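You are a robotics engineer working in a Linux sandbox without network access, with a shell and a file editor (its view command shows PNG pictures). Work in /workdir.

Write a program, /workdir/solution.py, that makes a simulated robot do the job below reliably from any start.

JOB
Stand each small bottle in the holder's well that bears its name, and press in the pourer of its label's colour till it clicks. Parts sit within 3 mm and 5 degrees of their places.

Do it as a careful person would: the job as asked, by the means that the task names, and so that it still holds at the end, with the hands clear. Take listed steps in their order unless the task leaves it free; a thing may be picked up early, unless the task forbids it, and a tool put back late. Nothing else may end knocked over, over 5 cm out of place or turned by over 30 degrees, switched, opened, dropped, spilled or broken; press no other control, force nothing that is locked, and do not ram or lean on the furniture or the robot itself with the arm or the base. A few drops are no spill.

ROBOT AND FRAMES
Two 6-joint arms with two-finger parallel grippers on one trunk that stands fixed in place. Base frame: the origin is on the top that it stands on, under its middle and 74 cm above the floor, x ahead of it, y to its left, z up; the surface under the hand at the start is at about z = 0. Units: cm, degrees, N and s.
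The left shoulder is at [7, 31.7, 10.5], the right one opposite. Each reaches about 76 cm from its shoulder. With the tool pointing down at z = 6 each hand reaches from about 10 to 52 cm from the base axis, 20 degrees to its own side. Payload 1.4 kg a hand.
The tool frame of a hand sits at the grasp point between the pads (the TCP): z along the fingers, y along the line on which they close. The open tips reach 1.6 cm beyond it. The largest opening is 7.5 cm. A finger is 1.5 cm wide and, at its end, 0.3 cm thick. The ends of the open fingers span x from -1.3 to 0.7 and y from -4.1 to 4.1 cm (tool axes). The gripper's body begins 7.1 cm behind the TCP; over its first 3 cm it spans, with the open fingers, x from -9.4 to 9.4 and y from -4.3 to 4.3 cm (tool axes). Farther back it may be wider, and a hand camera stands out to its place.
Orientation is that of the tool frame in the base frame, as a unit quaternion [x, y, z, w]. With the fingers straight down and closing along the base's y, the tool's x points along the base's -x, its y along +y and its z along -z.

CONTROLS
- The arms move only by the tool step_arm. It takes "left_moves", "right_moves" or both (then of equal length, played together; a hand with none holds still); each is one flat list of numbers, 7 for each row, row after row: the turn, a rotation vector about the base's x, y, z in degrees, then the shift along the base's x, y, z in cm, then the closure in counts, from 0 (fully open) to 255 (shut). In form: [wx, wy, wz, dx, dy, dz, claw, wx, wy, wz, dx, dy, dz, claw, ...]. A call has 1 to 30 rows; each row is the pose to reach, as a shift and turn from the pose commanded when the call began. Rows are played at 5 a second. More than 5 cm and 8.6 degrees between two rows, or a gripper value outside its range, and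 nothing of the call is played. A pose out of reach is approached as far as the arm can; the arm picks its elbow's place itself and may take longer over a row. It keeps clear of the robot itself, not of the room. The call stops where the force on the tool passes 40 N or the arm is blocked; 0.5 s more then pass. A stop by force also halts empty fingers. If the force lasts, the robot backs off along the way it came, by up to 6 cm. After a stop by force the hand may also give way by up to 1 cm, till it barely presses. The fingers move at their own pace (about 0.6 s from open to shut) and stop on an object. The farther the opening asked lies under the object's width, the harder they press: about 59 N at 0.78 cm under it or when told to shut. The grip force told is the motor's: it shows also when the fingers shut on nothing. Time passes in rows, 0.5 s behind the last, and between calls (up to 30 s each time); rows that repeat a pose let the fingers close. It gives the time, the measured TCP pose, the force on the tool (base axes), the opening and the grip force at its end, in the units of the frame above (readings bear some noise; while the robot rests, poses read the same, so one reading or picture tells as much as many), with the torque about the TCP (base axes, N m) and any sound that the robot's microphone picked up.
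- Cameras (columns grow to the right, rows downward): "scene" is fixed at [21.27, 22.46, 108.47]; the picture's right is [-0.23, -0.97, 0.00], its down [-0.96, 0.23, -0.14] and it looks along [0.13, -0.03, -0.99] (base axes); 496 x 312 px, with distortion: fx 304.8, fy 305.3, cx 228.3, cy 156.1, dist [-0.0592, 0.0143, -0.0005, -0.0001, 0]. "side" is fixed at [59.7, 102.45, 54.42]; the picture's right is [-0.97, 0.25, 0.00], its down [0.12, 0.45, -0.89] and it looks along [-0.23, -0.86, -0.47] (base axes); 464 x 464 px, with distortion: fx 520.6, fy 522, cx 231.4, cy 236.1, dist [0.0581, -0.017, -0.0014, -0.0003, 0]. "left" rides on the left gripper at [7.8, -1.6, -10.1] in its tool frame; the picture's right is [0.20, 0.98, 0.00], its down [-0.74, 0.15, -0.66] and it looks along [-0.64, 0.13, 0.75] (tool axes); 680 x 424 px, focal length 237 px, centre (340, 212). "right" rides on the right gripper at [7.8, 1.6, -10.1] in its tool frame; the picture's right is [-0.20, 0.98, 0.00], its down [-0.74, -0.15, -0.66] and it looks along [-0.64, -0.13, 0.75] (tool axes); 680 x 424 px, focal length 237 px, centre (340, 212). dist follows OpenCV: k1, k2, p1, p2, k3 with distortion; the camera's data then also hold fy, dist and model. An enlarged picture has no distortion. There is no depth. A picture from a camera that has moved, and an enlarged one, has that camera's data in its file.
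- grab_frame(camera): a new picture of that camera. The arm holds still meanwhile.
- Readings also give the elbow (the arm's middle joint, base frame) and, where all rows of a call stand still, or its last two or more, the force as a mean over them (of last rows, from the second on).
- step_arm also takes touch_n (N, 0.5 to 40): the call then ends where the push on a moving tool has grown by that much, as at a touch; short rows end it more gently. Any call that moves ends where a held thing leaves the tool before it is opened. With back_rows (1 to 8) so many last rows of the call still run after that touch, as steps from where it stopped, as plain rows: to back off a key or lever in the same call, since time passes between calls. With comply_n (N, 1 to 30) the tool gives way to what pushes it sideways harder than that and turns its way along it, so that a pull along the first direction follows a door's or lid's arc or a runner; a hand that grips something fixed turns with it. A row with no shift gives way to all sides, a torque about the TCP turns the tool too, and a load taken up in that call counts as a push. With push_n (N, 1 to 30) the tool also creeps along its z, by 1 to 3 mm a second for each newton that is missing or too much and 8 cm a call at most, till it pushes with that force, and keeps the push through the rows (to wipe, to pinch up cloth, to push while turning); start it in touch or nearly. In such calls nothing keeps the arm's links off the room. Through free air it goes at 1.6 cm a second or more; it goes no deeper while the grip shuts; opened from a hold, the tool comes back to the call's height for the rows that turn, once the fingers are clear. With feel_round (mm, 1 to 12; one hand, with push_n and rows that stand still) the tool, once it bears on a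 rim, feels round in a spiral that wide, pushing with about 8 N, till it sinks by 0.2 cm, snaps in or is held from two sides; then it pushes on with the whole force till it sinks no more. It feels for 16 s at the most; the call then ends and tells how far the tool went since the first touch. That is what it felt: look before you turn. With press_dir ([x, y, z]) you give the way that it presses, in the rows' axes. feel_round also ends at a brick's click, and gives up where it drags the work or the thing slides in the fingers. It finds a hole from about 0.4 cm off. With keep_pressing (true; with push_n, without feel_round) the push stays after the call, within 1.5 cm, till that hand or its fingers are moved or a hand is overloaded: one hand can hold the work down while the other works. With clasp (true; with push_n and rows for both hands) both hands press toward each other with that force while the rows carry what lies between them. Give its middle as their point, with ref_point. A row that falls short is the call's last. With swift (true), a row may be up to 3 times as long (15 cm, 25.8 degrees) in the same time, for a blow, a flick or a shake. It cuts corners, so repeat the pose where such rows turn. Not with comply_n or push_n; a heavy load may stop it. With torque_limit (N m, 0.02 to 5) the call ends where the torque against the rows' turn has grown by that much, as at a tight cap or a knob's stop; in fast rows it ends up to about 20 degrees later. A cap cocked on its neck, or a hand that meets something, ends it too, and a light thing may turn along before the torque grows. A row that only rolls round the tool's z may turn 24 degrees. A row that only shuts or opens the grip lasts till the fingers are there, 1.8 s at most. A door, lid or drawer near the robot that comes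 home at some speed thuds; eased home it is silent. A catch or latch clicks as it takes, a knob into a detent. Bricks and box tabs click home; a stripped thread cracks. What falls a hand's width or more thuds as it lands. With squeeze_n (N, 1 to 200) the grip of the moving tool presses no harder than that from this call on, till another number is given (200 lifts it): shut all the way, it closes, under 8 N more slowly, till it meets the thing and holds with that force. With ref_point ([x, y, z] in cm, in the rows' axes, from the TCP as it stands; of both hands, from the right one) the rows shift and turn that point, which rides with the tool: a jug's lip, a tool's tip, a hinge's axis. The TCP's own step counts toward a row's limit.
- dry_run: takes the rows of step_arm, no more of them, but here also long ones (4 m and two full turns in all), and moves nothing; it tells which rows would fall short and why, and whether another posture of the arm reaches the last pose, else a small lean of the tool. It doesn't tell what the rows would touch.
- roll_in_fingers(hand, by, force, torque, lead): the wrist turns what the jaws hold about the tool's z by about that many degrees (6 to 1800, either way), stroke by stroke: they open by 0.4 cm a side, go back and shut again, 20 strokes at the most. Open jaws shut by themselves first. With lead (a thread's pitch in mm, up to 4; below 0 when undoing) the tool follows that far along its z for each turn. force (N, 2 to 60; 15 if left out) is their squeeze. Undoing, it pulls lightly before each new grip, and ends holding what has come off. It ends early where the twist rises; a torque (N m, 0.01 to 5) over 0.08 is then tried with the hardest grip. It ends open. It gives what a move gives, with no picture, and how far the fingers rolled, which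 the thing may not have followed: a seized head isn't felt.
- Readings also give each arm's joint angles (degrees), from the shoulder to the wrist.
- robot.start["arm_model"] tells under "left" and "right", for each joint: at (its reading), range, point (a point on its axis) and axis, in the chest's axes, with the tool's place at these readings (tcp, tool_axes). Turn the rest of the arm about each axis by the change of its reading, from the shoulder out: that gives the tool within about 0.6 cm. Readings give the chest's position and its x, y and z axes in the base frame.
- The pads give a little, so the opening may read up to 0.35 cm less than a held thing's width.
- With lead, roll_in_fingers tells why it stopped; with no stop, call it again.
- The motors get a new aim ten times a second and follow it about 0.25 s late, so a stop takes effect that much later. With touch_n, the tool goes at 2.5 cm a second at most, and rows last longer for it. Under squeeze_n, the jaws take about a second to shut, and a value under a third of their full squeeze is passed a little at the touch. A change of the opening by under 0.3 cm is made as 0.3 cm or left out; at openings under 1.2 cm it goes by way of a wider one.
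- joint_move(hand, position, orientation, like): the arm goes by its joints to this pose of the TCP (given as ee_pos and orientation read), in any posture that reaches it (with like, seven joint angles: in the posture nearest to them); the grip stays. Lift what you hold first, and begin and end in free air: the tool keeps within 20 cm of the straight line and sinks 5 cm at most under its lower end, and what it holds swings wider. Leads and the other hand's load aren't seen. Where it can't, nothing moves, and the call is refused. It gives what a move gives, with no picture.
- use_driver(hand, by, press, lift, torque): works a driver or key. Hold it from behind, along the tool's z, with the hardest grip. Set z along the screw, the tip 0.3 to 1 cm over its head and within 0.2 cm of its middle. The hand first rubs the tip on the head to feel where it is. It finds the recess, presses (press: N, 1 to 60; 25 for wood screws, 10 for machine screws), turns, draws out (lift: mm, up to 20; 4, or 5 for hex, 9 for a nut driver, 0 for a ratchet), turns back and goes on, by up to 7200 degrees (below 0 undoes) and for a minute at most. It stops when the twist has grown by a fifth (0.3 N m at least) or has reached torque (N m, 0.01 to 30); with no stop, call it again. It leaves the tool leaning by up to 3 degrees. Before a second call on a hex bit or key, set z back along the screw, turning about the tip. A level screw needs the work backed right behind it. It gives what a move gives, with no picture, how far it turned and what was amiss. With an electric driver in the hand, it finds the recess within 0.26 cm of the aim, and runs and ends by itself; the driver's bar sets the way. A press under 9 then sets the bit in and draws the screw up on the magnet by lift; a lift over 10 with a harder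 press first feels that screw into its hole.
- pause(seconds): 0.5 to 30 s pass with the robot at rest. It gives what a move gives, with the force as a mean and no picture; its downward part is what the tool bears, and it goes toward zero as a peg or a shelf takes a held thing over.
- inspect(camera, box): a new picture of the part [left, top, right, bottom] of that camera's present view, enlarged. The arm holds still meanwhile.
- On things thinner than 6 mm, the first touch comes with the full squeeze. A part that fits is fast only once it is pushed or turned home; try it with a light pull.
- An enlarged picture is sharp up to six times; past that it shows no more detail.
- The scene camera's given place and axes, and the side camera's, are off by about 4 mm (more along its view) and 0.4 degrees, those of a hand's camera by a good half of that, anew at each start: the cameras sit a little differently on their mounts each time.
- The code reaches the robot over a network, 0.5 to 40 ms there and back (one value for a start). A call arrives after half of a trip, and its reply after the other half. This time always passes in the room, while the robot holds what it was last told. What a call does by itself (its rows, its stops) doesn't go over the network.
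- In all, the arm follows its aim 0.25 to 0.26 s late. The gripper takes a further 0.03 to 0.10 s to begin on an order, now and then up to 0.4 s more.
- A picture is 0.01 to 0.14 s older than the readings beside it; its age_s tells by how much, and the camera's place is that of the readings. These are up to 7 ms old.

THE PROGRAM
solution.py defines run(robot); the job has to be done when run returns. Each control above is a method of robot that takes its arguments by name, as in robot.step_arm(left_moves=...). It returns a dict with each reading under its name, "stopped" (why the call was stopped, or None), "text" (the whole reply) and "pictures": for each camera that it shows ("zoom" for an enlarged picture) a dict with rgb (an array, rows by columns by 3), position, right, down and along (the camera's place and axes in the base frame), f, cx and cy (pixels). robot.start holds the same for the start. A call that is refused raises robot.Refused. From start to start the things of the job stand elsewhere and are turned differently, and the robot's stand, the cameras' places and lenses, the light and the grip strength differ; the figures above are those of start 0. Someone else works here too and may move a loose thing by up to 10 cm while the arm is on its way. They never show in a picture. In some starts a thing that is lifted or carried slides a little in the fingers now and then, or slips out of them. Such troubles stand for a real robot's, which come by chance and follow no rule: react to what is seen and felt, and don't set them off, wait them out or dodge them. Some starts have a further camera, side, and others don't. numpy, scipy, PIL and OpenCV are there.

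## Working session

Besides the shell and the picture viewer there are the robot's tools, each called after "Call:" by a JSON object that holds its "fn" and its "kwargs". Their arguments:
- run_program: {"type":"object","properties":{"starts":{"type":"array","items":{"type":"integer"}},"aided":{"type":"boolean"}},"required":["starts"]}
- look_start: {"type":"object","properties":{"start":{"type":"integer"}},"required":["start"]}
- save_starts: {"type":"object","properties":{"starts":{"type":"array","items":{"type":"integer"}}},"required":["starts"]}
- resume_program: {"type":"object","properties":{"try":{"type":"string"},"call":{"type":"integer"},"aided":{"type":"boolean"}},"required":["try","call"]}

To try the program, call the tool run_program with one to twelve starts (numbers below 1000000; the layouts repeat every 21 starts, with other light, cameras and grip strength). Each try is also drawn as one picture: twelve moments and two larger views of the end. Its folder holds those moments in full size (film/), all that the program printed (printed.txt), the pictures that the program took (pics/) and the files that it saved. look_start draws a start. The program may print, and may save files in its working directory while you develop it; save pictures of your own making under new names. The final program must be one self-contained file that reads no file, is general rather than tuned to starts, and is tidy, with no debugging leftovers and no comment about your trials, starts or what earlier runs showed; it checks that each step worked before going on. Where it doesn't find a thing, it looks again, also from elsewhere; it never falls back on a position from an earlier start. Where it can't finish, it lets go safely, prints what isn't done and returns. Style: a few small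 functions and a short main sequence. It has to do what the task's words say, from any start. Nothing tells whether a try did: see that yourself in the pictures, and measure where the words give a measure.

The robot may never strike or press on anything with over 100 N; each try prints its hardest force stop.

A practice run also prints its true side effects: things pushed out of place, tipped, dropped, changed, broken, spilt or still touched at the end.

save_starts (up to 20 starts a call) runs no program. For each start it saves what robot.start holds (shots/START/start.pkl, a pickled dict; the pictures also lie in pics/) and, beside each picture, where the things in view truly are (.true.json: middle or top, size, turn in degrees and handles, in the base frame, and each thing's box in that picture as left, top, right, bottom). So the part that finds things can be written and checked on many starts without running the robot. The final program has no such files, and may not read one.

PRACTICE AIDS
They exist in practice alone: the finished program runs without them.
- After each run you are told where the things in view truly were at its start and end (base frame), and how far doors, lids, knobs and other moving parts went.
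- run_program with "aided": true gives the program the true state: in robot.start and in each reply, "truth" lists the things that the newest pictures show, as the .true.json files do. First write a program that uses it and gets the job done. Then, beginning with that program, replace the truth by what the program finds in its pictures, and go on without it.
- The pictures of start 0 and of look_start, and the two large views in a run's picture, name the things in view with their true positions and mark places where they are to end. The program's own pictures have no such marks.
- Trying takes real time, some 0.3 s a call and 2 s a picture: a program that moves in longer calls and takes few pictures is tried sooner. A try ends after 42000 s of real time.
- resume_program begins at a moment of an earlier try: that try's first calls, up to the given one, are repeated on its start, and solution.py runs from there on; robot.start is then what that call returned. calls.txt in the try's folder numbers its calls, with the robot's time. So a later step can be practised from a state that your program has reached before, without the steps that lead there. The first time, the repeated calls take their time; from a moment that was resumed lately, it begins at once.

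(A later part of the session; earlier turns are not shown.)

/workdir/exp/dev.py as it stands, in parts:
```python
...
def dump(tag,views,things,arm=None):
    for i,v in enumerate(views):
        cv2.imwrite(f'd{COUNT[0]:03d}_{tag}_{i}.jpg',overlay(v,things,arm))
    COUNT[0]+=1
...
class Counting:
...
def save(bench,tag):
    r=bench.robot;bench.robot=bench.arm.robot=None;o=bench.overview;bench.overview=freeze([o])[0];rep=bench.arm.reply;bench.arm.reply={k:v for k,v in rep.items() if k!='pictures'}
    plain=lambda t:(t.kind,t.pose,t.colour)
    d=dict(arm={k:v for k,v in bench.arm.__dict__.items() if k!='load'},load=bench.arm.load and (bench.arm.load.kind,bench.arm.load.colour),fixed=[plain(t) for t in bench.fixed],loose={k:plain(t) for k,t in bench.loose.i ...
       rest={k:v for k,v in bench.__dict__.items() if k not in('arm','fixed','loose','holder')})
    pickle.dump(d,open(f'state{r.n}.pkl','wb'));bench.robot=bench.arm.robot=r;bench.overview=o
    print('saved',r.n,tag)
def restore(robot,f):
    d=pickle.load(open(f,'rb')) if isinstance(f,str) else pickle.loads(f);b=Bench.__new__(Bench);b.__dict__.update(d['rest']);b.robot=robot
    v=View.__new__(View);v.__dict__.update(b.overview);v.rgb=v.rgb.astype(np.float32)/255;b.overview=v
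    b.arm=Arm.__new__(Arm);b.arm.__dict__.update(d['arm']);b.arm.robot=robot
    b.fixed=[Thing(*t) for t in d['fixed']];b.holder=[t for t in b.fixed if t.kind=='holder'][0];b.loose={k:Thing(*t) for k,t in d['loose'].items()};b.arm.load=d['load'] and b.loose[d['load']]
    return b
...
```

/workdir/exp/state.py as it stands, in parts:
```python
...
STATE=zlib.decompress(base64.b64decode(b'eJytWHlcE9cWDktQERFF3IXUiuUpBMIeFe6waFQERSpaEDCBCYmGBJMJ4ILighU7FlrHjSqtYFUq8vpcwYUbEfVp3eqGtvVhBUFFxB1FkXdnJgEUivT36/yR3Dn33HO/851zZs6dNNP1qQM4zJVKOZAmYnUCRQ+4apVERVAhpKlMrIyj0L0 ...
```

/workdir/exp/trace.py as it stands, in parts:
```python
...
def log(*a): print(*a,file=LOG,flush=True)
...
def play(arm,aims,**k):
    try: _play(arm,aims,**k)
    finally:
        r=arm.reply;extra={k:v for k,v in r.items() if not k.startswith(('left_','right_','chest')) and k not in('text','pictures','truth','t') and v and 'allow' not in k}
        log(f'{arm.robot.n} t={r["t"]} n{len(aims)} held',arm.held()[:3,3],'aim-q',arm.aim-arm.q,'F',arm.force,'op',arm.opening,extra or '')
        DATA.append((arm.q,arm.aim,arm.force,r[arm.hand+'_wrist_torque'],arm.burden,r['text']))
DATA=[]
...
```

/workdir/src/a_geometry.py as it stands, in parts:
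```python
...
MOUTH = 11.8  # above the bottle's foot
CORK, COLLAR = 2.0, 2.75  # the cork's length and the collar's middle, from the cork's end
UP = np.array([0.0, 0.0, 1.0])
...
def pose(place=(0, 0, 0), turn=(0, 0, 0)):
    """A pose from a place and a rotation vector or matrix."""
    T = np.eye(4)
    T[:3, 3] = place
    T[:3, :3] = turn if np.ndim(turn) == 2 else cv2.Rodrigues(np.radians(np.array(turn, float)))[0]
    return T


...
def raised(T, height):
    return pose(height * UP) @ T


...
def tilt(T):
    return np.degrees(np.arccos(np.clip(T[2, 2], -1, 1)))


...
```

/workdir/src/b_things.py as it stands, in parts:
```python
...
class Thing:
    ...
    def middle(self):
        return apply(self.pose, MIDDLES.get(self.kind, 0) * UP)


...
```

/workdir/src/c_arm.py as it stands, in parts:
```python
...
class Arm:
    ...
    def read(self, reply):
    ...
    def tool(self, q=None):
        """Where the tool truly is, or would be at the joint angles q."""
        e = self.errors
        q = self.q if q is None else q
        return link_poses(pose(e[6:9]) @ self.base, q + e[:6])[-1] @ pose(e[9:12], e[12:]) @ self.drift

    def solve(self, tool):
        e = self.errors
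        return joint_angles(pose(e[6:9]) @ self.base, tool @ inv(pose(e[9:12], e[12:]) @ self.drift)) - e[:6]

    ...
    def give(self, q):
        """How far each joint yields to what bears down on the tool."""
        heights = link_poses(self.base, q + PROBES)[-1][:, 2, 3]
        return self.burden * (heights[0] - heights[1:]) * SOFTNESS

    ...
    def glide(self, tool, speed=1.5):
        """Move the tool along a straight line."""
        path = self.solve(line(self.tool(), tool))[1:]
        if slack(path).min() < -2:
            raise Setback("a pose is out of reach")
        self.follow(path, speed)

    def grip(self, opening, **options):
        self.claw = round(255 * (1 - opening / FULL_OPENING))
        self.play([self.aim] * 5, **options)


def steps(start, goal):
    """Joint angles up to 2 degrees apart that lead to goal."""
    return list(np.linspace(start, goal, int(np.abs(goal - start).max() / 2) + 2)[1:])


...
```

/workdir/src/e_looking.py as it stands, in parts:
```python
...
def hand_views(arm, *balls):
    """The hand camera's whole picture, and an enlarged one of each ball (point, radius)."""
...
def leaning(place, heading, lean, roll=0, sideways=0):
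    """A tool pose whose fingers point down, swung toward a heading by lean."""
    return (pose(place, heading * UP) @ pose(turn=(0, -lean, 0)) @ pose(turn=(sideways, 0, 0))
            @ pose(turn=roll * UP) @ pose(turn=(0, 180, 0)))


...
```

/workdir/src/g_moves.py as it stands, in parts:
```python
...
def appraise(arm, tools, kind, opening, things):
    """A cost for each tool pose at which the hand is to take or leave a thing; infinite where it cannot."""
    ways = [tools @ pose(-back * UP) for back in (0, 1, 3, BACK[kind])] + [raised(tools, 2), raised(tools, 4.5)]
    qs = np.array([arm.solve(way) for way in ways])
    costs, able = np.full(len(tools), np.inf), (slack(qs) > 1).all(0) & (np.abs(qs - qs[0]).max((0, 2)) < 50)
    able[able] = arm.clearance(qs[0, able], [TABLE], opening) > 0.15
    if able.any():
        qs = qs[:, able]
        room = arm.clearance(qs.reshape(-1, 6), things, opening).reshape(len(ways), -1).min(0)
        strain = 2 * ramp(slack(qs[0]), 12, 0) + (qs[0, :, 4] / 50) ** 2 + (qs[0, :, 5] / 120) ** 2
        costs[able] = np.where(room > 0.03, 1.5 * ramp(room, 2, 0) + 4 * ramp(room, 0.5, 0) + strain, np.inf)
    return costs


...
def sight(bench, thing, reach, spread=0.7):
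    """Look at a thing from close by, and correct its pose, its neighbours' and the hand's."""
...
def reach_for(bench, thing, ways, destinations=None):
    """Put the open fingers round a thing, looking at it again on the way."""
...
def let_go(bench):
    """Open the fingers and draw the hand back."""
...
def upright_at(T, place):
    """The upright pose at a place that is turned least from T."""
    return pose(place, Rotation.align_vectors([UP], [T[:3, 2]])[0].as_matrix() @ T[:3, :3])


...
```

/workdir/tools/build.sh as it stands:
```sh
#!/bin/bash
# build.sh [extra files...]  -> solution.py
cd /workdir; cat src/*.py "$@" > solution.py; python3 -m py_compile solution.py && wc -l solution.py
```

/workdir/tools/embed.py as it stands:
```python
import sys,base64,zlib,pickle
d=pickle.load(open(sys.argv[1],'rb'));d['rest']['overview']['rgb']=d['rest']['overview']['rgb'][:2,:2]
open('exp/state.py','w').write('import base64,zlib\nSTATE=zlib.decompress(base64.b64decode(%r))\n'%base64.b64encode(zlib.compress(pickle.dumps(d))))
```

```bash
cd /workdir; cut -c1-140 runs/022_start15/log.txt | grep -v choose_grasp; cp $(ls runs/022_start15/d*.jpg | tail -1) v/a.jpg
```

```text
>> take
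79 t=98.0 n5 held [30.3  -8.99 15.3 ] aim-q [ 0.16 -1.39 -0.73  0.53 -0.56 -0.34] F [ 0.14 -0.23 -1.6 ] op 7.51 
80 t=101.4 n13 held [ 41.1  -36.77  13.97] aim-q [-0.25  0.75  0.39 -0.55  0.66 -0.58] F [-0.3  0.6  0.4] op 7.51 
 look d000 hand [ 0.02  0.13  0.12 -0.04 -0.14  0.18] | holder 9.3  | bottlegreen [0.56 0.29 0.48] [-0.04 -0.02 -0.01 -0.28  0.2  -0.  ]
83 t=103.2 n5 held [ 41.16 -36.67  14.22] aim-q [-0.24  0.74  0.38 -0.55  0.57 -0.58] F [-0.47  0.1   0.62] op 7.51 
84 t=105.3 n8 held [ 42.24 -37.1    9.18] aim-q [-0.2   1.06  0.7  -0.79 -0.52  0.42] F [0.  0.1 1.1] op 7.51 
 look d001 hand [ 0.06  0.09 -0.03  0.26 -0.11 -0.13] | holder 8.5  | bottlegreen [0.57 0.38 0.51] [ 0.02  0.01  0.   -0.06 -0.21  0.  ]
87 t=107.2 n6 held [ 42.81 -37.13   6.65] aim-q [-0.2   1.03  0.73 -0.69 -0.52 -0.39] F [0.5 0.  1. ] op 7.51 
88 t=108.9 n5 held [ 42.83 -37.09   6.6 ] aim-q [-0.24  1.03  0.61 -0.51 -0.59 -0.39] F [0.55 0.4  3.59] op 5.29 
89 t=111.5 n10 held [ 42.84 -37.21   3.76] aim-q [-0.11 -2.2  -1.54  0.43 -0.47 -0.4 ] F [ 0.3  0.5 -4.1] op 5.29 
<< take 11.7s 
>> bring
90 t=114.5 n12 held [ 43.55 -20.11   4.81] aim-q [ 0.37 -2.38  0.13 -0.53  0.29  0.65] F [ 3.6  1.8 -1.9] op 5.29 
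<< bring 2.9s 
>> line_up
 look d002 hand [-0.02 -0.12 -0.17 -0.11  0.1  -0.33] | holder 12.6  | bottlegreen [0.6  0.49 0.65] [-0.02 -0.03  0.   -0.21 -0.08 -0.14]
93 t=116.1 n4 held [ 43.44 -20.1    3.93] aim-q [ 0.28 -2.16 -0.18 -0.24 -0.52 -0.56] F [ 4.1  1.3 -2.1] op 5.29 
94 t=117.0 n2 held [ 43.43 -20.12   3.93] aim-q [ 0.26 -2.15 -0.19  0.13 -0.43 -0.56] F [ 1.6  0.5 -2.2] op 5.29 
95 t=117.9 n2 held [ 43.43 -20.1    3.93] aim-q [ 0.26 -2.12 -0.21  0.16 -0.43 -0.68] F [ 2.8 -0.6 -2. ] op 5.29 
96 t=118.8 n2 held [ 43.42 -20.09   3.93] aim-q [ 0.25 -2.12 -0.22  0.15 -0.44 -0.85] F [ 1.9  0.5 -2.9] op 5.29 
 look d003 hand [ 0.03  0.02  0.04  0.19 -0.09  0.28] | holder 13.2  | bottlegreen [0.59 0.53 0.6 ] [ 0.   -0.    0.    0.05  0.    0.05]
99 t=120.0 n2 held [ 43.45 -20.06   3.97] aim-q [ 0.27 -2.11 -0.22  0.32 -0.53  0.76] F [ 2.2  0.  -1.6] op 5.29 
100 t=120.9 n2 held [ 43.42 -20.11   3.96] aim-q [ 0.24 -2.15 -0.18  0.35 -0.44  0.79] F [ 2.5  0.4 -2.1] op 5.29 
101 t=121.8 n2 held [ 43.38 -20.07   3.95] aim-q [ 0.25 -2.15 -0.21  0.33 -0.54 -0.89] F [ 2.1  0.1 -2.6] op 5.29 
 look d004 hand [-0.02 -0.02  0.02 -0.07 -0.08 -0.  ] | holder 13.3  | bottlegreen [0.6  0.53 0.7 ] [-0.   -0.    0.01 -0.04  0.03 -0.11]
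<< line_up 9.6s 
>> lower
104 t=123.2 n3 held [ 43.25 -20.11   3.62] aim-q [ 0.23  0.47 -0.31  0.32 -0.55 -0.78] F [-1.4 -0.4 -2. ] op 5.29 
105 t=124.1 n2 held [ 43.18 -20.18   3.25] aim-q [ 0.22  0.5  -0.37 -0.82 -0.45  0.92] F [-1.2  0.2 -1.9] op 5.29 
106 t=125.0 n2 held [ 43.38 -20.12   3.05] aim-q [ 0.15  0.79 -0.39 -0.5  -0.44  0.62] F [ 0.2  0.  -1.5] op 5.29 
107 t=126.0 n2 held [ 43.36 -20.19   2.61] aim-q [ 0.25  0.62 -0.39 -0.4  -0.44  0.62] F [-1.3 -0.5 -1.9] op 5.29 
108 t=127.1 n3 held [ 43.38 -20.08   2.18] aim-q [ 0.24  0.7  -0.47 -0.38 -0.44 -0.67] F [-0.3 -1.1 -1.2] op 5.29 
109 t=128.0 n2 held [ 43.36 -20.11   2.04] aim-q [ 0.18  1.02 -0.52 -0.34 -0.33  0.91] F [ 0.  -0.2 -1.2] op 5.29 
110 t=129.1 n3 held [ 43.29 -20.22   1.04] aim-q [ 0.28  0.81 -0.09 -0.44 -0.42  0.41] F [-0.1 -0.9 -1.7] op 5.29 
111 t=130.2 n3 held [ 43.24 -20.14   0.96] aim-q [ 0.2   0.6  -0.06 -0.7  -0.31 -0.87] F [-0.2 -1.8  0.3] op 5.29 
<< lower 7.7s 3.036281912269022
>> let_go
112 t=131.9 n5 held [ 43.53 -19.97   7.56] aim-q [ 0.2   0.6  -0.06 -0.7  -0.31 -0.77] F [-0.65 -0.4   0.01] op 7.48 
113 t=134.4 n10 held [ 42.22 -20.59  15.22] aim-q [-0.1   1.18 -1.37  0.8  -0.28  0.57] F [-2.4 -1.4 -1.2] op 7.48 
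<< let_go 2.2s 
 look d005 hand [-0.02  0.21  0.08  0.06 -0.12  0.12] | holder 13.0  | bottlegreen [0.51 0.39 0.57] [ 0.06  0.03 -0.16  0.57 -1.53  0.  ]
>> take
116 t=136.8 n5 held [ 42.2  -20.37  15.32] aim-q [-0.09  1.14 -1.28  0.73 -0.32  0.48] F [-2.04 -0.78 -1.13] op 5.18 
117 t=140.2 n14 held [ 17.01 -23.83   7.13] aim-q [-0.59 -0.48  0.52 -0.67  0.95 -0.49] F [ 1.2  0.  -0.3] op 5.18 
 look d006 hand [ 0.18  0.08 -0.04 -0.41 -0.64  0.33] | holder 6.8  | bottleorange [1.   0.5  0.89] [ 0.01  0.03  0.02 -0.07  0.03  0.02] | 
120 t=142.5 n5 held [ 17.15 -23.79   7.1 ] aim-q [-0.59 -0.5   0.51 -0.65  0.77 -0.39] F [1.61 0.27 0.31] op 4.19 
121 t=144.2 n6 held [ 15.94 -22.53   4.08] aim-q [ 0.1  -0.81  0.49 -0.39  0.84 -0.43] F [ 1.1 -2.  -0.2] op 4.19 
122 t=145.1 n2 held [ 15.99 -22.54   4.13] aim-q [ 0.2  -0.9   0.43 -0.33  0.76  0.61] F [ 0.4  0.4 -0.5] op 4.19 
 look d007 hand [ 0.06 -0.08 -0.04  0.15 -0.05 -0.49] | holder 4.8  | bottleorange [1.   0.42 0.92] [-0.02 -0.03  0.   -0.01  0.02 -0.23] | 
125 t=147.0 n6 held [ 15.04 -21.7    1.99] aim-q [ 0.08  0.75  0.39 -0.56  0.94 -0.47] F [ 0.7 -0.5  0.5] op 4.19 
126 t=148.2 n3 held [ 15.28 -21.69   2.15] aim-q [ 0.24 -0.2   0.42 -0.61  0.9  -0.66] F [ 0.9  0.2 -0.8] op 4.19 
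127 t=149.9 n5 held [ 15.27 -21.68   2.14] aim-q [ 0.14 -0.21  0.41 -0.58  0.92 -0.66] F [ 0.61 -0.53 -0.17] op 2.86 
128 t=152.0 n8 held [ 13.07 -19.41   5.51] aim-q [ 0.14 -0.27 -1.15  0.74  0.8  -0.56] F [ 0.2 -0.1 -2.3] op 2.86 
<< take 11.8s 
>> bring
129 t=156.7 n19 held [ 43.26 -20.26  14.75] aim-q [ 0.35  0.93  0.57 -1.41 -0.68  0.8 ] F [0.3 0.2 1. ] op 2.86 
<< bring 4.1s 
>> line_up
 look d008 hand [-0.08  0.02 -0.19 -0.08 -0.12 -0.02] | holder 3.3  | pourergreen [0.65 1.  ] [-0.03 -0.07  0.02  0.57 -3.44 -0.71] | bottle
132 t=158.6 n6 held [ 43.4  -19.98  13.22] aim-q [ 0.52  0.84 -1.23 -0.89  0.11 -0.72] F [-2.1 -0.6 -1.2] op 2.86 
133 t=159.7 n3 held [ 43.34 -19.97  13.18] aim-q [ 0.4   0.75 -1.03  0.42  0.1   0.84] F [-1.5 -0.2 -1.1] op 2.86 
134 t=160.7 n2 held [ 43.35 -19.99  13.19] aim-q [ 0.28  0.75 -1.02  0.43  0.09  0.7 ] F [-2.  -1.5 -0.8] op 2.86 
135 t=161.8 n3 held [ 43.36 -19.94  13.08] aim-q [ 0.25  0.54 -0.99  0.42 -0.84 -0.87] F [-2.  -1.6 -1.2] op 2.86 
136 t=162.9 n3 held [ 43.39 -20.09  13.08] aim-q [ 0.23  0.54 -0.97  0.36 -0.7   0.68] F [-1.4 -0.9 -1. ] op 2.86 
 look d009 hand [ 0.    0.02  0.06 -0.11 -0.41  0.11] | holder 3.8  | pourergreen [0.65 0.99] [-0.   -0.01 -0.    0.2  -0.05 -0.01] | bottle
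139 t=164.2 n3 held [ 43.37 -20.09  12.96] aim-q [ 0.22  0.3  -0.95  0.53 -0.41 -0.54] F [-2.1 -0.8 -2.3] op 2.86 
140 t=165.1 n2 held [ 43.36 -20.03  13.06] aim-q [ 0.26 -0.69 -0.85  0.44 -0.49 -0.58] F [ 1.1 -0.3 -1.1] op 2.86 
 look d010 hand [-0.04  0.02 -0.09 -0.31  0.02  0.14] | holder 4.6  | pourergreen [0.63 0.99] [-0.01 -0.01  0.01  0.27 -0.17 -0.07] | bottle
<< line_up 10.0s 
>> lower
143 t=166.2 n2 held [ 43.36 -19.99  12.42] aim-q [ 0.21  0.44 -0.95  0.53 -0.41 -0.6 ] F [-2.3 -1.2 -0.9] op 2.86 
144 t=167.1 n2 held [ 43.35 -19.98  12.43] aim-q [ 0.19  0.47 -0.95  0.76 -0.42 -0.6 ] F [-0.8 -0.9 -2.1] op 2.86 
145 t=168.0 n2 held [ 43.36 -19.99  12.19] aim-q [ 0.22  1.13 -0.91  0.72 -0.41 -0.6 ] F [-2.3 -1.2 -0.8] op 2.86 
146 t=169.1 n3 held [ 43.41 -19.96  11.55] aim-q [ 0.15  0.66  1.09 -1.26 -0.29 -0.51] F [ 0.5 -1.3  2.4] op 2.86 
147 t=170.2 n3 held [ 43.39 -19.92  11.47] aim-q [ 0.17  1.31  0.92  1.1  -0.43 -0.4 ] F [-1.  -0.3  3.2] op 2.86 
148 t=171.4 n3 held [ 43.7  -19.92  11.08] aim-q [ 0.19  0.81  1.38 -0.79 -0.42  0.56] F [-1.3 -0.4  2. ] op 2.86 
149 t=172.3 n2 held [ 43.76 -19.95  10.92] aim-q [ 0.23  0.77  1.07 -0.11 -0.4   0.45] F [-0.9 -1.   2. ] op 2.86 
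<< lower 6.9s 2.1897993600069245
```

View /workdir/v/a.jpg

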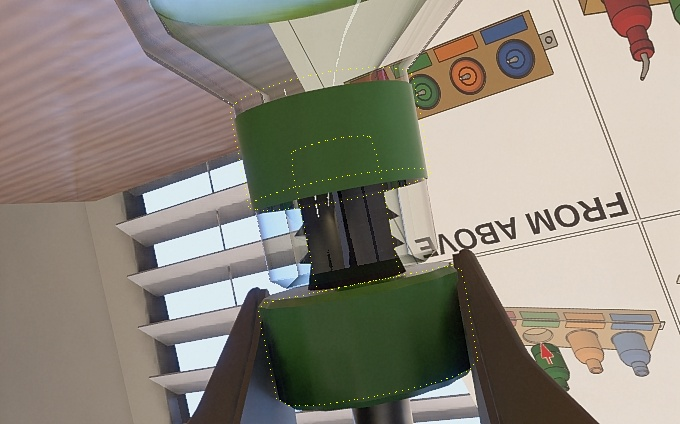

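```bash
cd /workdir; python3 tools/embed.py runs/022_start15/state149.pkl; cat > exp/e7.py <<'E'
def run(robot):
    robot=Counting(robot);b=restore(robot,STATE);robot.n=151;arm=b.arm
    bot=b.loose['bottle','green'];p=b.loose['pourer','green'];seat=pose((MOUTH-CORK)*UP);bot.pose=upright_at(bot.pose,np.r_[bot.pose[:2,3],1])
    def rel(tag):
        print(tag,(inv(bot.pose)@p.pose)[:3,3],tilt(p.pose),tilt(bot.pose))
    try:
        let_go(b);p.pose=upright_at(p.pose,(bot.pose@seat)[:3,3]+.3*UP);sight(b,p,.6,.3);rel('released');save(b,'released')
        ways=[(inv(leaning((3.5+1.6+1)*UP,0,lean,roll)),1.2,abs(lean-10)/5) for lean in (4,10,16) for roll in range(-90,91,30)]
        reach_for(b,p,ways);rel('above');arm.grip(1.4);save(b,'above')
        dump('in',hand_views(arm,(p.middle(),3))[1:],[p,bot],arm)
        arm.glide(raised(arm.tool(),-1),.5)
        q0=arm.solve(raised(arm.tool(),-.2));lead=arm.lag.mean(0);print('q0',q0)
        for F in range(2,42,3):
            arm.burden=-F;aim=q0+lead-arm.give(q0);arm.play(steps(arm.aim,aim)+[aim]*2);log('   F',F,arm.q-q0,arm.reply['right_wrist_torque'])
            if 'click' in arm.reply['text']: print(F,arm.force,{k:v for k,v in arm.reply.items() if 'click' in str(v) and k!='text'});break
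        dump('in',hand_views(arm,(p.middle(),3))[1:],[p,bot],arm)
        arm.burden=0;arm.play(steps(arm.aim,q0)+[q0]);arm.glide(raised(arm.tool(),1));arm.grip(4);arm.glide(raised(arm.tool(),5));p.pose=upright_at(p.pose,(bot.pose@seat)[:3,3]);sight(b,p,.6,.3);rel('end')
    finally: pickle.dump(DATA,open('data.pkl','wb'))
E
tools/build.sh exp/dev.py exp/trace.py exp/state.py exp/e7.py
```

```text
1171 solution.py
```

Call:
{"fn": "resume_program", "kwargs": {"try": "runs/022_start15", "call": 151}}

```text
start 15: the program crashed; ended at 183 s after 8 calls; force stops 0; side effects: none; picture: runs/023_start15/film.png
truly, at the start (base frame, cm): spiced rum bottle middle [31.5, 5.8, 5.9], turned 54.0 degrees; peach syrup bottle middle [17.0, -13.3, 5.9], turned 1.0 degrees; basil syrup bottle middle [42.4, -36.7, 5.9], turned 92.0 degrees; cacao syrup bottle middle [52.5, -46.7, 5.9], turned -160.0 degrees; blue pourer middle [51.0, -14.9, 1.5], turned -99.0 degrees; orange pourer middle [14.5, 1.7, 1.5], turned -179.0 degrees; green pourer middle [15.5, -21.9, 1.5], turned 44.0 degrees; red pourer middle [38.1, -1.1, 1.5], turned -162.0 degrees; pourer block middle [31.1, -25.5, 1.4], turned -45.0 degrees; leaflet middle [57.2, 3.2, 13.3], turned -43.0 degrees
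truly, at the end (base frame, cm): spiced rum bottle middle [31.0, -7.7, 6.9], turned 44.0 degrees; peach syrup bottle middle [17.0, -13.3, 5.9], turned 1.0 degrees; basil syrup bottle middle [42.9, -19.6, 6.9], turned 121.0 degrees; cacao syrup bottle middle [52.5, -46.7, 5.9], turned -160.0 degrees; blue pourer middle [51.0, -14.9, 1.5], turned -99.0 degrees; orange pourer middle [14.5, 1.7, 1.5], turned -179.0 degrees; green pourer middle [42.9, -19.5, 14.9], turned 95.0 degrees; red pourer middle [35.5, -2.0, 1.5], turned 18.0 degrees; pourer block middle [31.1, -25.5, 1.4], turned -45.0 degrees; leaflet middle [57.2, 3.2, 13.3], turned -43.0 degrees
released [ 0.19 -0.05  9.82] 2.447419746287722 0.012889576170074883
saved 155 released
Traceback (most recent call last):
  File "solution.py", line 1162, in run
    reach_for(b,p,ways);rel('above');arm.grip(1.4);save(b,'above')
    ~~~~~~~~~^^^^^^^^^^
  File "solution.py", line 964, in reach_for
    raise Setback(f"there is no way to take the {thing.colour} {thing.kind}")
<run_path>.Setback: there is no way to take the green pourer
```

```bash
cd /workdir; sed -i 's/for lean in (4,10,16) for roll/for lean in (4,10,16,22,28) for roll/' exp/e7.py; python3 - <<'E'
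s=open('src/g_moves.py').read()
s=s.replace("[raised(tools, 2), raised(tools, 4.5)]","[raised(tools, 2), raised(tools, 4)]")
open('src/g_moves.py','w').write(s)
E
tools/build.sh exp/dev.py exp/trace.py exp/state.py exp/e7.py
```

```text
1171 solution.py
```

Call:
{"fn": "resume_program", "kwargs": {"try": "runs/022_start15", "call": 151}}

```text
start 15: the program ran to its end; ended at 234 s after 54 calls; force stops 0; side effects: none; picture: runs/024_start15/film.png
truly, at the start (base frame, cm): spiced rum bottle middle [31.5, 5.8, 5.9], turned 54.0 degrees; peach syrup bottle middle [17.0, -13.3, 5.9], turned 1.0 degrees; basil syrup bottle middle [42.4, -36.7, 5.9], turned 92.0 degrees; cacao syrup bottle middle [52.5, -46.7, 5.9], turned -160.0 degrees; blue pourer middle [51.0, -14.9, 1.5], turned -99.0 degrees; orange pourer middle [14.5, 1.7, 1.5], turned -179.0 degrees; green pourer middle [15.5, -21.9, 1.5], turned 44.0 degrees; red pourer middle [38.1, -1.1, 1.5], turned -162.0 degrees; pourer block middle [31.1, -25.5, 1.4], turned -45.0 degrees; leaflet middle [57.2, 3.2, 13.3], turned -43.0 degrees
truly, at the end (base frame, cm): spiced rum bottle middle [31.0, -7.7, 6.9], turned 44.0 degrees; peach syrup bottle middle [17.0, -13.3, 5.9], turned 1.0 degrees; basil syrup bottle middle [42.9, -19.6, 6.9], turned 121.0 degrees; cacao syrup bottle middle [52.5, -46.7, 5.9], turned -160.0 degrees; blue pourer middle [51.0, -14.9, 1.5], turned -99.0 degrees; orange pourer middle [14.5, 1.7, 1.5], turned -179.0 degrees; green pourer middle [42.9, -19.5, 14.8], turned 94.0 degrees; red pourer middle [35.5, -2.0, 1.5], turned 18.0 degrees; pourer block middle [31.1, -25.5, 1.4], turned -45.0 degrees; leaflet middle [57.2, 3.2, 13.3], turned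 -43.0 degrees
released [ 0.25 -0.08  9.79] 2.8305880297634656 0.0099384749114236
saved 155 released
above [0.02 0.03 9.8 ] 0.8275501489524869 0.03606323112376569
saved 180 above
q0 [ 22.43  15.19 -10.74 -21.66  -2.53  51.8 ]
end [ 0.09 -0.01  9.59] 1.4291585391858082 0.031305526478562586
```

```bash
cd /workdir; ls; ls runs | tail -20; cat runs/024_start15/log.txt | tail -60; cat runs/024_start15/printed.txt | tail -40
```

```text
__pycache__
exp
pics
runs
shots
solution.py
src
start0
tools
v
009_start34
009_start35
009_start38
009_start39
009_start40
010_start15
011_start15
012_start15
013_start15
014_start15
015_start15
016_start15
017_start15
018_start15
019_start15
020_start15
021_start15
022_start15
023_start15
024_start15
156 t=178.3 n5 held [ 38.51 -21.35  17.83] aim-q [-0.26 -0.35 -0.72  0.92  0.51  0.49] F [ 0.84  0.72 -0.46] op 3.46 
157 t=182.7 n19 held [ 42.29 -20.07  22.68] aim-q [-0.67  1.19 -1.18  0.81 -0.25 -0.53] F [-2.6 -0.2 -2.3] op 3.46 
 look d001 hand [ 0.04  0.3   0.07 -0.11 -0.42  0.45] | holder 14.0  | bottlegreen [0.35 0.48 0.03] [ 0.05 -0.06 -0.    0.   -0.03 -0.17] | pourergreen [0.67 0.  ] [-0.19 -0.23 -0.22  0.81 -2.29 -0.4 ]
>> choose_grasp
<< choose_grasp 0.1s 
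160 t=184.6 n5 held [ 42.15 -19.84  22.66] aim-q [-0.65  1.22 -1.19  0.78 -0.24 -0.44] F [-2.3  -0.43 -2.03] op 3.46 
162 t=192.5 n34 held [ 42.2  -21.15  22.27] aim-q [ 0.33 -1.2   0.84 -0.91  0.45  0.75] F [ 1.5 -0.1  1.9] op 3.46 
 look d002 hand [ 0.05 -0.22 -0.02 -0.24 -0.13 -0.51] | holder 13.4  | bottlegreen [0.43 0.29 0.15] [ 0.02 -0.02  0.01 -0.03 -0.02  0.31] | pourergreen [0.84 0.02] [-0.1   0.22  0.08 -1.55  0.46 -0.16]
>> choose_grasp
<< choose_grasp 0.1s 
165 t=194.4 n5 held [ 42.15 -21.05  22.22] aim-q [ 0.3  -1.2   0.83 -0.92  0.43  0.55] F [1.84 0.38 0.78] op 3.46 
166 t=197.0 n10 held [ 41.83 -20.25  22.52] aim-q [ 0.52  1.05 -0.85  0.48 -0.92 -1.25] F [-2.2 -2.3 -2.4] op 3.46 
 look d003 hand [-0.03 -0.11  0.03  0.04 -0.17  0.03] | holder 12.7  | bottlegreen [0.25 0.32 0.09] [-0.    0.01 -0.    0.02  0.01  0.23] | pourergreen [0.79 0.15] [ 0.13 -0.02  0.02  0.31 -0.28 -0.07]
>> choose_grasp
<< choose_grasp 0.0s 
169 t=198.9 n5 held [ 41.91 -20.16  22.58] aim-q [ 0.51  1.05 -0.84  0.49 -0.92 -1.06] F [-2.37 -1.46 -2.29] op 3.46 
170 t=201.0 n8 held [ 42.91 -19.87  18.82] aim-q [ 0.34  0.64  0.51 -0.43 -0.87 -1.01] F [-0.1  0.4  1.4] op 3.46 
171 t=201.9 n2 held [ 42.87 -20.05  18.89] aim-q [ 0.34 -0.5   0.55 -0.44 -0.7  -0.99] F [ 1.2 -1.3  0.8] op 3.46 
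172 t=202.9 n2 held [ 42.8  -20.05  18.88] aim-q [ 0.35 -0.7   0.49 -0.44 -0.69 -0.65] F [2.6 0.2 1.6] op 3.46 
173 t=203.8 n2 held [ 42.85 -20.07  18.9 ] aim-q [ 0.35 -0.96  0.5  -0.44 -0.68  0.61] F [1.  0.5 2. ] op 3.46 
174 t=204.7 n2 held [ 42.82 -20.03  18.92] aim-q [ 0.29 -1.22  0.55 -0.49 -0.67 -0.75] F [2.5 0.9 1. ] op 3.46 
175 t=205.6 n2 held [ 42.81 -20.02  19.16] aim-q [ 0.25 -1.02  0.5  -0.36 -0.68  0.61] F [3.4 1.4 2.5] op 3.46 
 look d004 hand [ 0.03 -0.05 -0.14  0.01  0.22 -0.26] | holder 12.8  | bottlegreen [0.29 0.31 0.15] [ 0.    0.01 -0.    0.   -0.   -0.1 ] | pourergreen [0.73 0.25] [-0.04 -0.04  0.14  0.53  0.08  0.91]
178 t=207.4 n5 held [ 43.45 -20.15  16.89] aim-q [-0.26 -1.24  0.87 -0.8   0.46  0.76] F [2.1 1.  1.3] op 3.46 
179 t=208.3 n2 held [ 43.47 -20.08  16.84] aim-q [-0.24 -1.24  0.79 -0.68  0.74  0.37] F [1.4 1.2 0.7] op 3.46 
180 t=210.0 n5 held [ 43.44 -20.01  16.81] aim-q [-0.23 -1.22  0.73 -0.65  0.45  0.37] F [1.01 0.91 0.92] op 1.46 
183 t=211.8 n6 held [ 43.35 -20.02  16.21] aim-q [-0.25 -0.75  1.12 -1.13  0.39  0.36] F [1.7 1.1 3.5] op 1.46 
184 t=212.9 n3 held [ 43.32 -19.94  16.15] aim-q [-0.12  0.48  0.85 -0.1   0.36 -0.15] F [0.24 0.11 2.79] op 1.46 
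   F 2 [ 0.12  0.14 -0.52  0.48  0.02 -0.  ] [-0.04, 0.01, 0.03]
185 t=214.0 n3 held [ 43.27 -19.89  16.09] aim-q [-0.17  1.23  1.41  0.61  0.91 -0.24] F [0.16 0.54 4.43] op 1.46 
   F 5 [ 0.16  0.18 -0.45  0.49  0.13 -0.11] [0.01, 0.05, -0.04]
186 t=215.1 n3 held [ 43.26 -19.95  16.02] aim-q [-0.05  1.99  1.93  1.35  1.48 -0.54] F [ 0.94  1.15 10.16] op 1.43 
   F 8 [ 0.05  0.19 -0.34  0.49  0.22 -0.  ] [-0.01, 0.11, -0.02]
187 t=216.2 n3 held [ 43.21 -19.97  15.93] aim-q [-0.01  2.74  2.42  2.07  2.06 -0.64] F [ 0.21  1.42 12.24] op 1.43 
   F 11 [ 0.01  0.22 -0.21  0.5   0.31 -0.1 ] [0.0, 0.09, -0.04]
188 t=217.3 n3 held [ 43.14 -19.94  15.86] aim-q [-0.01  3.64  2.78  2.91  2.53 -0.84] F [-0.42  0.78 12.9 ] op 1.43 
   F 14 [ 0.01  0.1   0.06  0.39  0.5  -0.1 ] [-0.02, 0.08, -0.02]
189 t=218.5 n3 held [ 43.14 -19.92  15.76] aim-q [-0.07  4.41  3.19  3.84  3.26 -1.03] F [ 0.38  0.43 15.97] op 1.4 {'heard': 'snap'}
   F 17 [ 0.06  0.11  0.28  0.19  0.43 -0.11] [-0.01, 0.09, -0.01]
190 t=219.6 n3 held [ 43.08 -19.86  15.7 ] aim-q [-0.15  5.09  3.85  4.41  3.84 -1.23] F [-0.4   0.21 18.38] op 1.4 
   F 20 [ 0.14  0.22  0.24  0.35  0.52 -0.1 ] [-0.04, 0.13, 0.01]
191 t=220.7 n3 held [ 42.99 -19.92  15.59] aim-q [-0.1   5.72  4.47  4.89  4.48 -1.42] F [-0.75  0.03 21.72] op 1.4 
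   F 23 [ 0.1   0.37  0.25  0.6   0.54 -0.11] [-0.03, 0.13, 0.01]
192 t=221.8 n3 held [ 42.93 -19.91  15.2 ] aim-q [-0.12  6.04  4.89  5.56  5.07 -1.62] F [-0.26 -0.01 22.77] op 1.4 
   F 26 [ 0.12  0.83  0.45  0.66  0.61 -0.1 ] [-0.01, 0.11, -0.01]
193 t=222.9 n3 held [ 42.9  -19.88  15.03] aim-q [-0.17  6.6   5.46  6.25  5.71 -1.81] F [-0.53  0.33 24.87] op 1.38 
   F 29 [ 0.16  1.04  0.51  0.71  0.64 -0.11] [-0.02, 0.11, 0.0]
194 t=224.0 n3 held [ 42.88 -19.86  14.98] aim-q [-0.17  7.34  6.04  6.98  6.28 -2.01] F [-0.29 -0.08 27.22] op 1.38 
   F 32 [ 0.16  1.08  0.56  0.7   0.73 -0.11] [-0.06, 0.15, 0.03]
195 t=225.1 n3 held [ 42.88 -19.86  14.94] aim-q [-0.17  8.08  6.64  7.72  6.94 -2.21] F [ 0.4  -0.05 29.93] op 1.38 
   F 35 [ 0.16  1.12  0.58  0.69  0.73 -0.11] [-0.02, 0.14, 0.01]
196 t=226.2 n3 held [ 42.86 -19.85  14.9 ] aim-q [-0.19  8.8   7.26  8.41  7.6  -2.39] F [ 1.48  0.86 33.43] op 1.38 
   F 38 [ 0.18  1.18  0.59  0.73  0.74 -0.11] [-0.03, 0.12, 0.0]
197 t=227.3 n3 held [ 42.86 -19.9   14.84] aim-q [-0.08  9.56  7.8   9.17  8.17 -2.6 ] F [ 0.64  0.58 35.92] op 1.35 
   F 41 [ 0.07  1.2   0.67  0.7   0.83 -0.11] [-0.05, 0.15, 0.01]
200 t=229.3 n7 held [ 43.27 -19.82  16.06] aim-q [-0.3  -0.09  0.26 -0.27 -0.04  0.11] F [0.4 0.  3.3] op 1.46 
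201 t=230.6 n4 held [ 43.26 -20.    17.07] aim-q [-0.01  1.02 -0.95  0.41 -0.15  0.02] F [-3.1 -1.  -1.4] op 1.46 
202 t=232.3 n5 held [ 43.27 -19.92  17.09] aim-q [-0.13  0.96 -0.83  0.37 -0.12  0.  ] F [-2.65 -1.07 -1.78] op 3.94 
203 t=234.2 n7 held [ 43.39 -19.91  22.15] aim-q [-0.08  0.77 -0.48  0.38 -0.14  0.01] F [-3.  -1.9 -2.4] op 3.94 
 look d007 hand [ 0.01  0.2   0.13 -0.11 -0.29  0.23] | holder 12.2  | bottlegreen [0.23 0.24 0.09] [ 0.    0.    0.   -0.    0.01  0.2 ] | pourergreen [0.71 0.09] [ 0.08  0.03 -0.21 -1.42  0.18 -2.49]
released [ 0.25 -0.08  9.79] 2.8305880297634656 0.0099384749114236
saved 155 released
above [0.02 0.03 9.8 ] 0.8275501489524869 0.03606323112376569
saved 180 above
q0 [ 22.43  15.19 -10.74 -21.66  -2.53  51.8 ]
end [ 0.09 -0.01  9.59] 1.4291585391858082 0.031305526478562586
```

```bash
cd /workdir; wc -l src/*.py exp/dev.py exp/trace.py exp/e7.py; cat src/a_geometry.py src/b_things.py
```

```text
   76 src/a_geometry.py
   89 src/b_things.py
  265 src/c_arm.py
  266 src/d_seeing.py
  115 src/e_looking.py
   73 src/f_bench.py
  173 src/g_moves.py
   14 src/h_job.py
   57 exp/dev.py
   23 exp/trace.py
   18 exp/e7.py
 1169 total
"""Stand four bottles in their named wells and press a pourer of the same colour into each.

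Lengths are in cm and angles in degrees. A pose is a 4 x 4 matrix in the base frame.
"""
import itertools
from dataclasses import dataclass, field

import cv2
import numpy as np
from numpy.linalg import inv, norm
from scipy.optimize import least_squares
from scipy.sparse.csgraph import dijkstra
from scipy.spatial.transform import Rotation

COLOURS = ("blue", "orange", "green", "red")  # in the leaflet's order
WELLS = (-12.75, -4.25, 4.25, 12.75)
HOLDER_TOP, WELL_FLOOR, WELL_RADIUS = 3.4, 1.0, 2.8
HOLES, BLOCK_TOP = (-7.5, -2.5, 2.5, 7.5), 2.8
MOUTH = 11.8  # above the bottle's foot
CORK, COLLAR = 2.0, 2.75  # the cork's length and the collar's middle, from the cork's end
UP = np.array([0.0, 0.0, 1.0])


class Setback(Exception):
    """A step did not work out; it can be tried anew after another look."""


# ---------------------------------------------------------------- geometry

def pose(place=(0, 0, 0), turn=(0, 0, 0)):
    """A pose from a place and a rotation vector or matrix."""
    T = np.eye(4)
    T[:3, 3] = place
    T[:3, :3] = turn if np.ndim(turn) == 2 else cv2.Rodrigues(np.radians(np.array(turn, float)))[0]
    return T


def apply(T, points):
    return np.asarray(points) @ np.swapaxes(T[..., :3, :3], -1, -2) + (T[:3, 3] if T.ndim == 2 else T[:, None, :3, 3])


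def nudged(T, change):
    """T, shifted by change[:3] and turned about its own origin by change[3:]."""
    return pose(T[:3, 3] + change[:3], change[3:]) @ pose(turn=T[:3, :3])


def gap(A, B):
    """The change that takes pose A to pose B."""
    return np.r_[B[:3, 3] - A[:3, 3], Rotation.from_matrix(B[:3, :3] @ A[:3, :3].T).as_rotvec(degrees=True)]


def raised(T, height):
    return pose(height * UP) @ T


def unit(v):
    return v / (norm(v, axis=-1, keepdims=True) + 1e-9)


def tilt(T):
    return np.degrees(np.arccos(np.clip(T[2, 2], -1, 1)))


def ramp(x, low, high):
    return np.clip((x - low) / (high - low), 0, 1)


def ring(radius, z, x=0.0, corners=32):
    a = (np.arange(corners) + 0.5) * 2 * np.pi / corners
    return np.c_[x + radius * np.cos(a), radius * np.sin(a), np.full(corners, z)]


def cuboid(xs, ys, zs):
    return np.array(list(itertools.product(xs, ys, zs)), float)


# ---------------------------------------------------------------- things

@dataclass(eq=False)
class Thing:
    kind: str
    pose: np.ndarray
    colour: object = None  # for the holder, the colours of its four name labels

    def middle(self):
        return apply(self.pose, MIDDLES.get(self.kind, 0) * UP)


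TABLE = Thing("level", pose())
CROWD = Thing("level", pose(MOUTH * UP))  # above it, nothing is in the way that has yet to be found


def outlines(thing):
    """The convex patches that a thing shows: corners, shade, 1 if that is inside, else -1, and any roughness."""
    c = thing.colour
    if thing.kind == "bottle":
        return [(np.r_[ring(2.73, 2.5), ring(2.73, 6.85)], c, 1), (ring(2.73, 6.85), c, -1),
                (np.r_[ring(1.28, 9.52), ring(1.28, 10.8)], c, 1), (ring(1.28, 10.8), c, -1)]
    if thing.kind == "pourer":
        return [(np.r_[ring(1.4, 2.0), ring(1.515, 2.1), ring(1.515, 3.4), ring(1.4, 3.5)], c, 1, 0.05),
                (np.r_[ring(0.58, 0.0), ring(0.615, 0.25), ring(0.615, CORK)], "dark", 1)]
    if thing.kind == "block":
        return [(cuboid((-10, 10), (-2.5, 2.5), (0, BLOCK_TOP)), "slate", 1)]
    if thing.kind == "fingers":
        return [(FINGER * [1, side, 1], "slate", 1) for side in (-1, 1)]
    if thing.kind == "leaflet":
        return [(np.array([[x, y, z] for x in (-21, 21) for y, z in ((0, 0.3), (15.1, 26.5))]), "paper", 1)]
    patches = []
    for x, label, ends in zip(WELLS, c, ((-17.5, -8.5), (-8.5, 0), (0, 8.5), (8.5, 17.5))):
        patches += [(cuboid((x - 3.6, x + 3.6), (-5.7, -3.6), [HOLDER_TOP]), label, 1),
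                    (cuboid(ends, (-6, 4), [HOLDER_TOP]), "wood", 1),
                    (ring(WELL_RADIUS, HOLDER_TOP - 0.25, x), "wood", -1)]
    return patches


def moved(thing, change):
    """A thing's pose after a shift and a turn about its middle."""
    middle = pose(MIDDLES.get(thing.kind, 0) * UP)
    return nudged(thing.pose @ middle, change) @ inv(middle)


MIDDLES = {"pourer": COLLAR, "bottle": 6}
FINGER = np.array([(0.6, 3.76, 1.5), (0.6, 4, 1.45), (0.65, 4.41, -1), (-0.8, 3.76, 1.2), (-4.15, 3.76, -3.5)])
SPOUT = np.array([(0.085 * (z - 3.5) ** 2, 0, z) for z in np.linspace(4.2, 7.7, 8)])
RESTS = ((1.5, 90), (2.65, 68), (3.65, 0), (4.6, 90), (13.6, 0), (15, 0))  # a pourer's collar height and tilt
BALLS = {  # x, y, z, radius: stand-ins for a carried thing
    "bottle": np.array([[0, 0, 6.5, 2.9], [0, 0, 3, 2.9], [0, 0, 10.7, 1.5]]
                       + [[*p, 0.8] for p in ring(2.0, 0.8, corners=8)]),
    "pourer": np.array([[0, 0, 0.7, 0.75], [0, 0, COLLAR, 1.5], [0, 0, 4.7, 0.6], [0.5, 0, 6.3, 0.6],
                        [1.3, 0, 7.6, 0.5]])}


def solid(local, middle, half):
    """Distance of points from a box (three half sizes) or an upright cylinder (radius, half height)."""
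    d = np.abs(local - middle)
    if len(half) == 2:
        d = np.stack([np.hypot(d[..., 0], d[..., 1]), d[..., 2]], -1)
    d = d - half
    return norm(np.maximum(d, 0), axis=-1) + np.minimum(d.max(-1), 0)


def distance(thing, points):
    """Distance of points from a thing's surface."""
    p = apply(inv(thing.pose), points)
    if thing.kind == "bottle":
        return np.min([solid(p, (0, 0, 4.2), (2.75, 4.2)), solid(p, (0, 0, 8.6), (2.0, 0.4)),
                       solid(p, (0, 0, 10), (1.3, 1.8))], axis=0)
    if thing.kind == "pourer":
        return np.min([solid(p, (0, 0, 1), (0.77, 1)), solid(p, (0, 0, COLLAR), (1.5, 0.75))]
                      + [norm(p - point, axis=-1) - 0.45 for point in SPOUT[[1, 3, 5, 7]]], axis=0)
    if thing.kind == "block":
        return solid(p, (0, 0, 1.4), (10, 2.5, 1.4))
    if thing.kind == "leaflet":
        return np.minimum(solid(apply(pose(turn=(30, 0, 0)), p), (0, 10, 15), (21.5, 10.3, 16)), 16 - p[..., 1])
    if thing.kind == "level":
        return p[..., 2]
    if thing.kind == "pole":
        return np.minimum(solid(p, (0, 0, 5), (4.8, 5)), solid(p, (-1.5, 0, 50), (3.5, 50)))
    if thing.kind == "arm":
        return solid(p, (18, 0, 25), (28, 7, 25))
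    off_well = np.hypot(np.abs(np.abs(p[..., 0]) - 8.5) - 4.25, p[..., 1])
    hollow = np.minimum(WELL_RADIUS - off_well, p[..., 2] - WELL_FLOOR)
    return np.maximum(solid(p, (0, -1, 0), (17.5, 5, HOLDER_TOP)), hollow)
```

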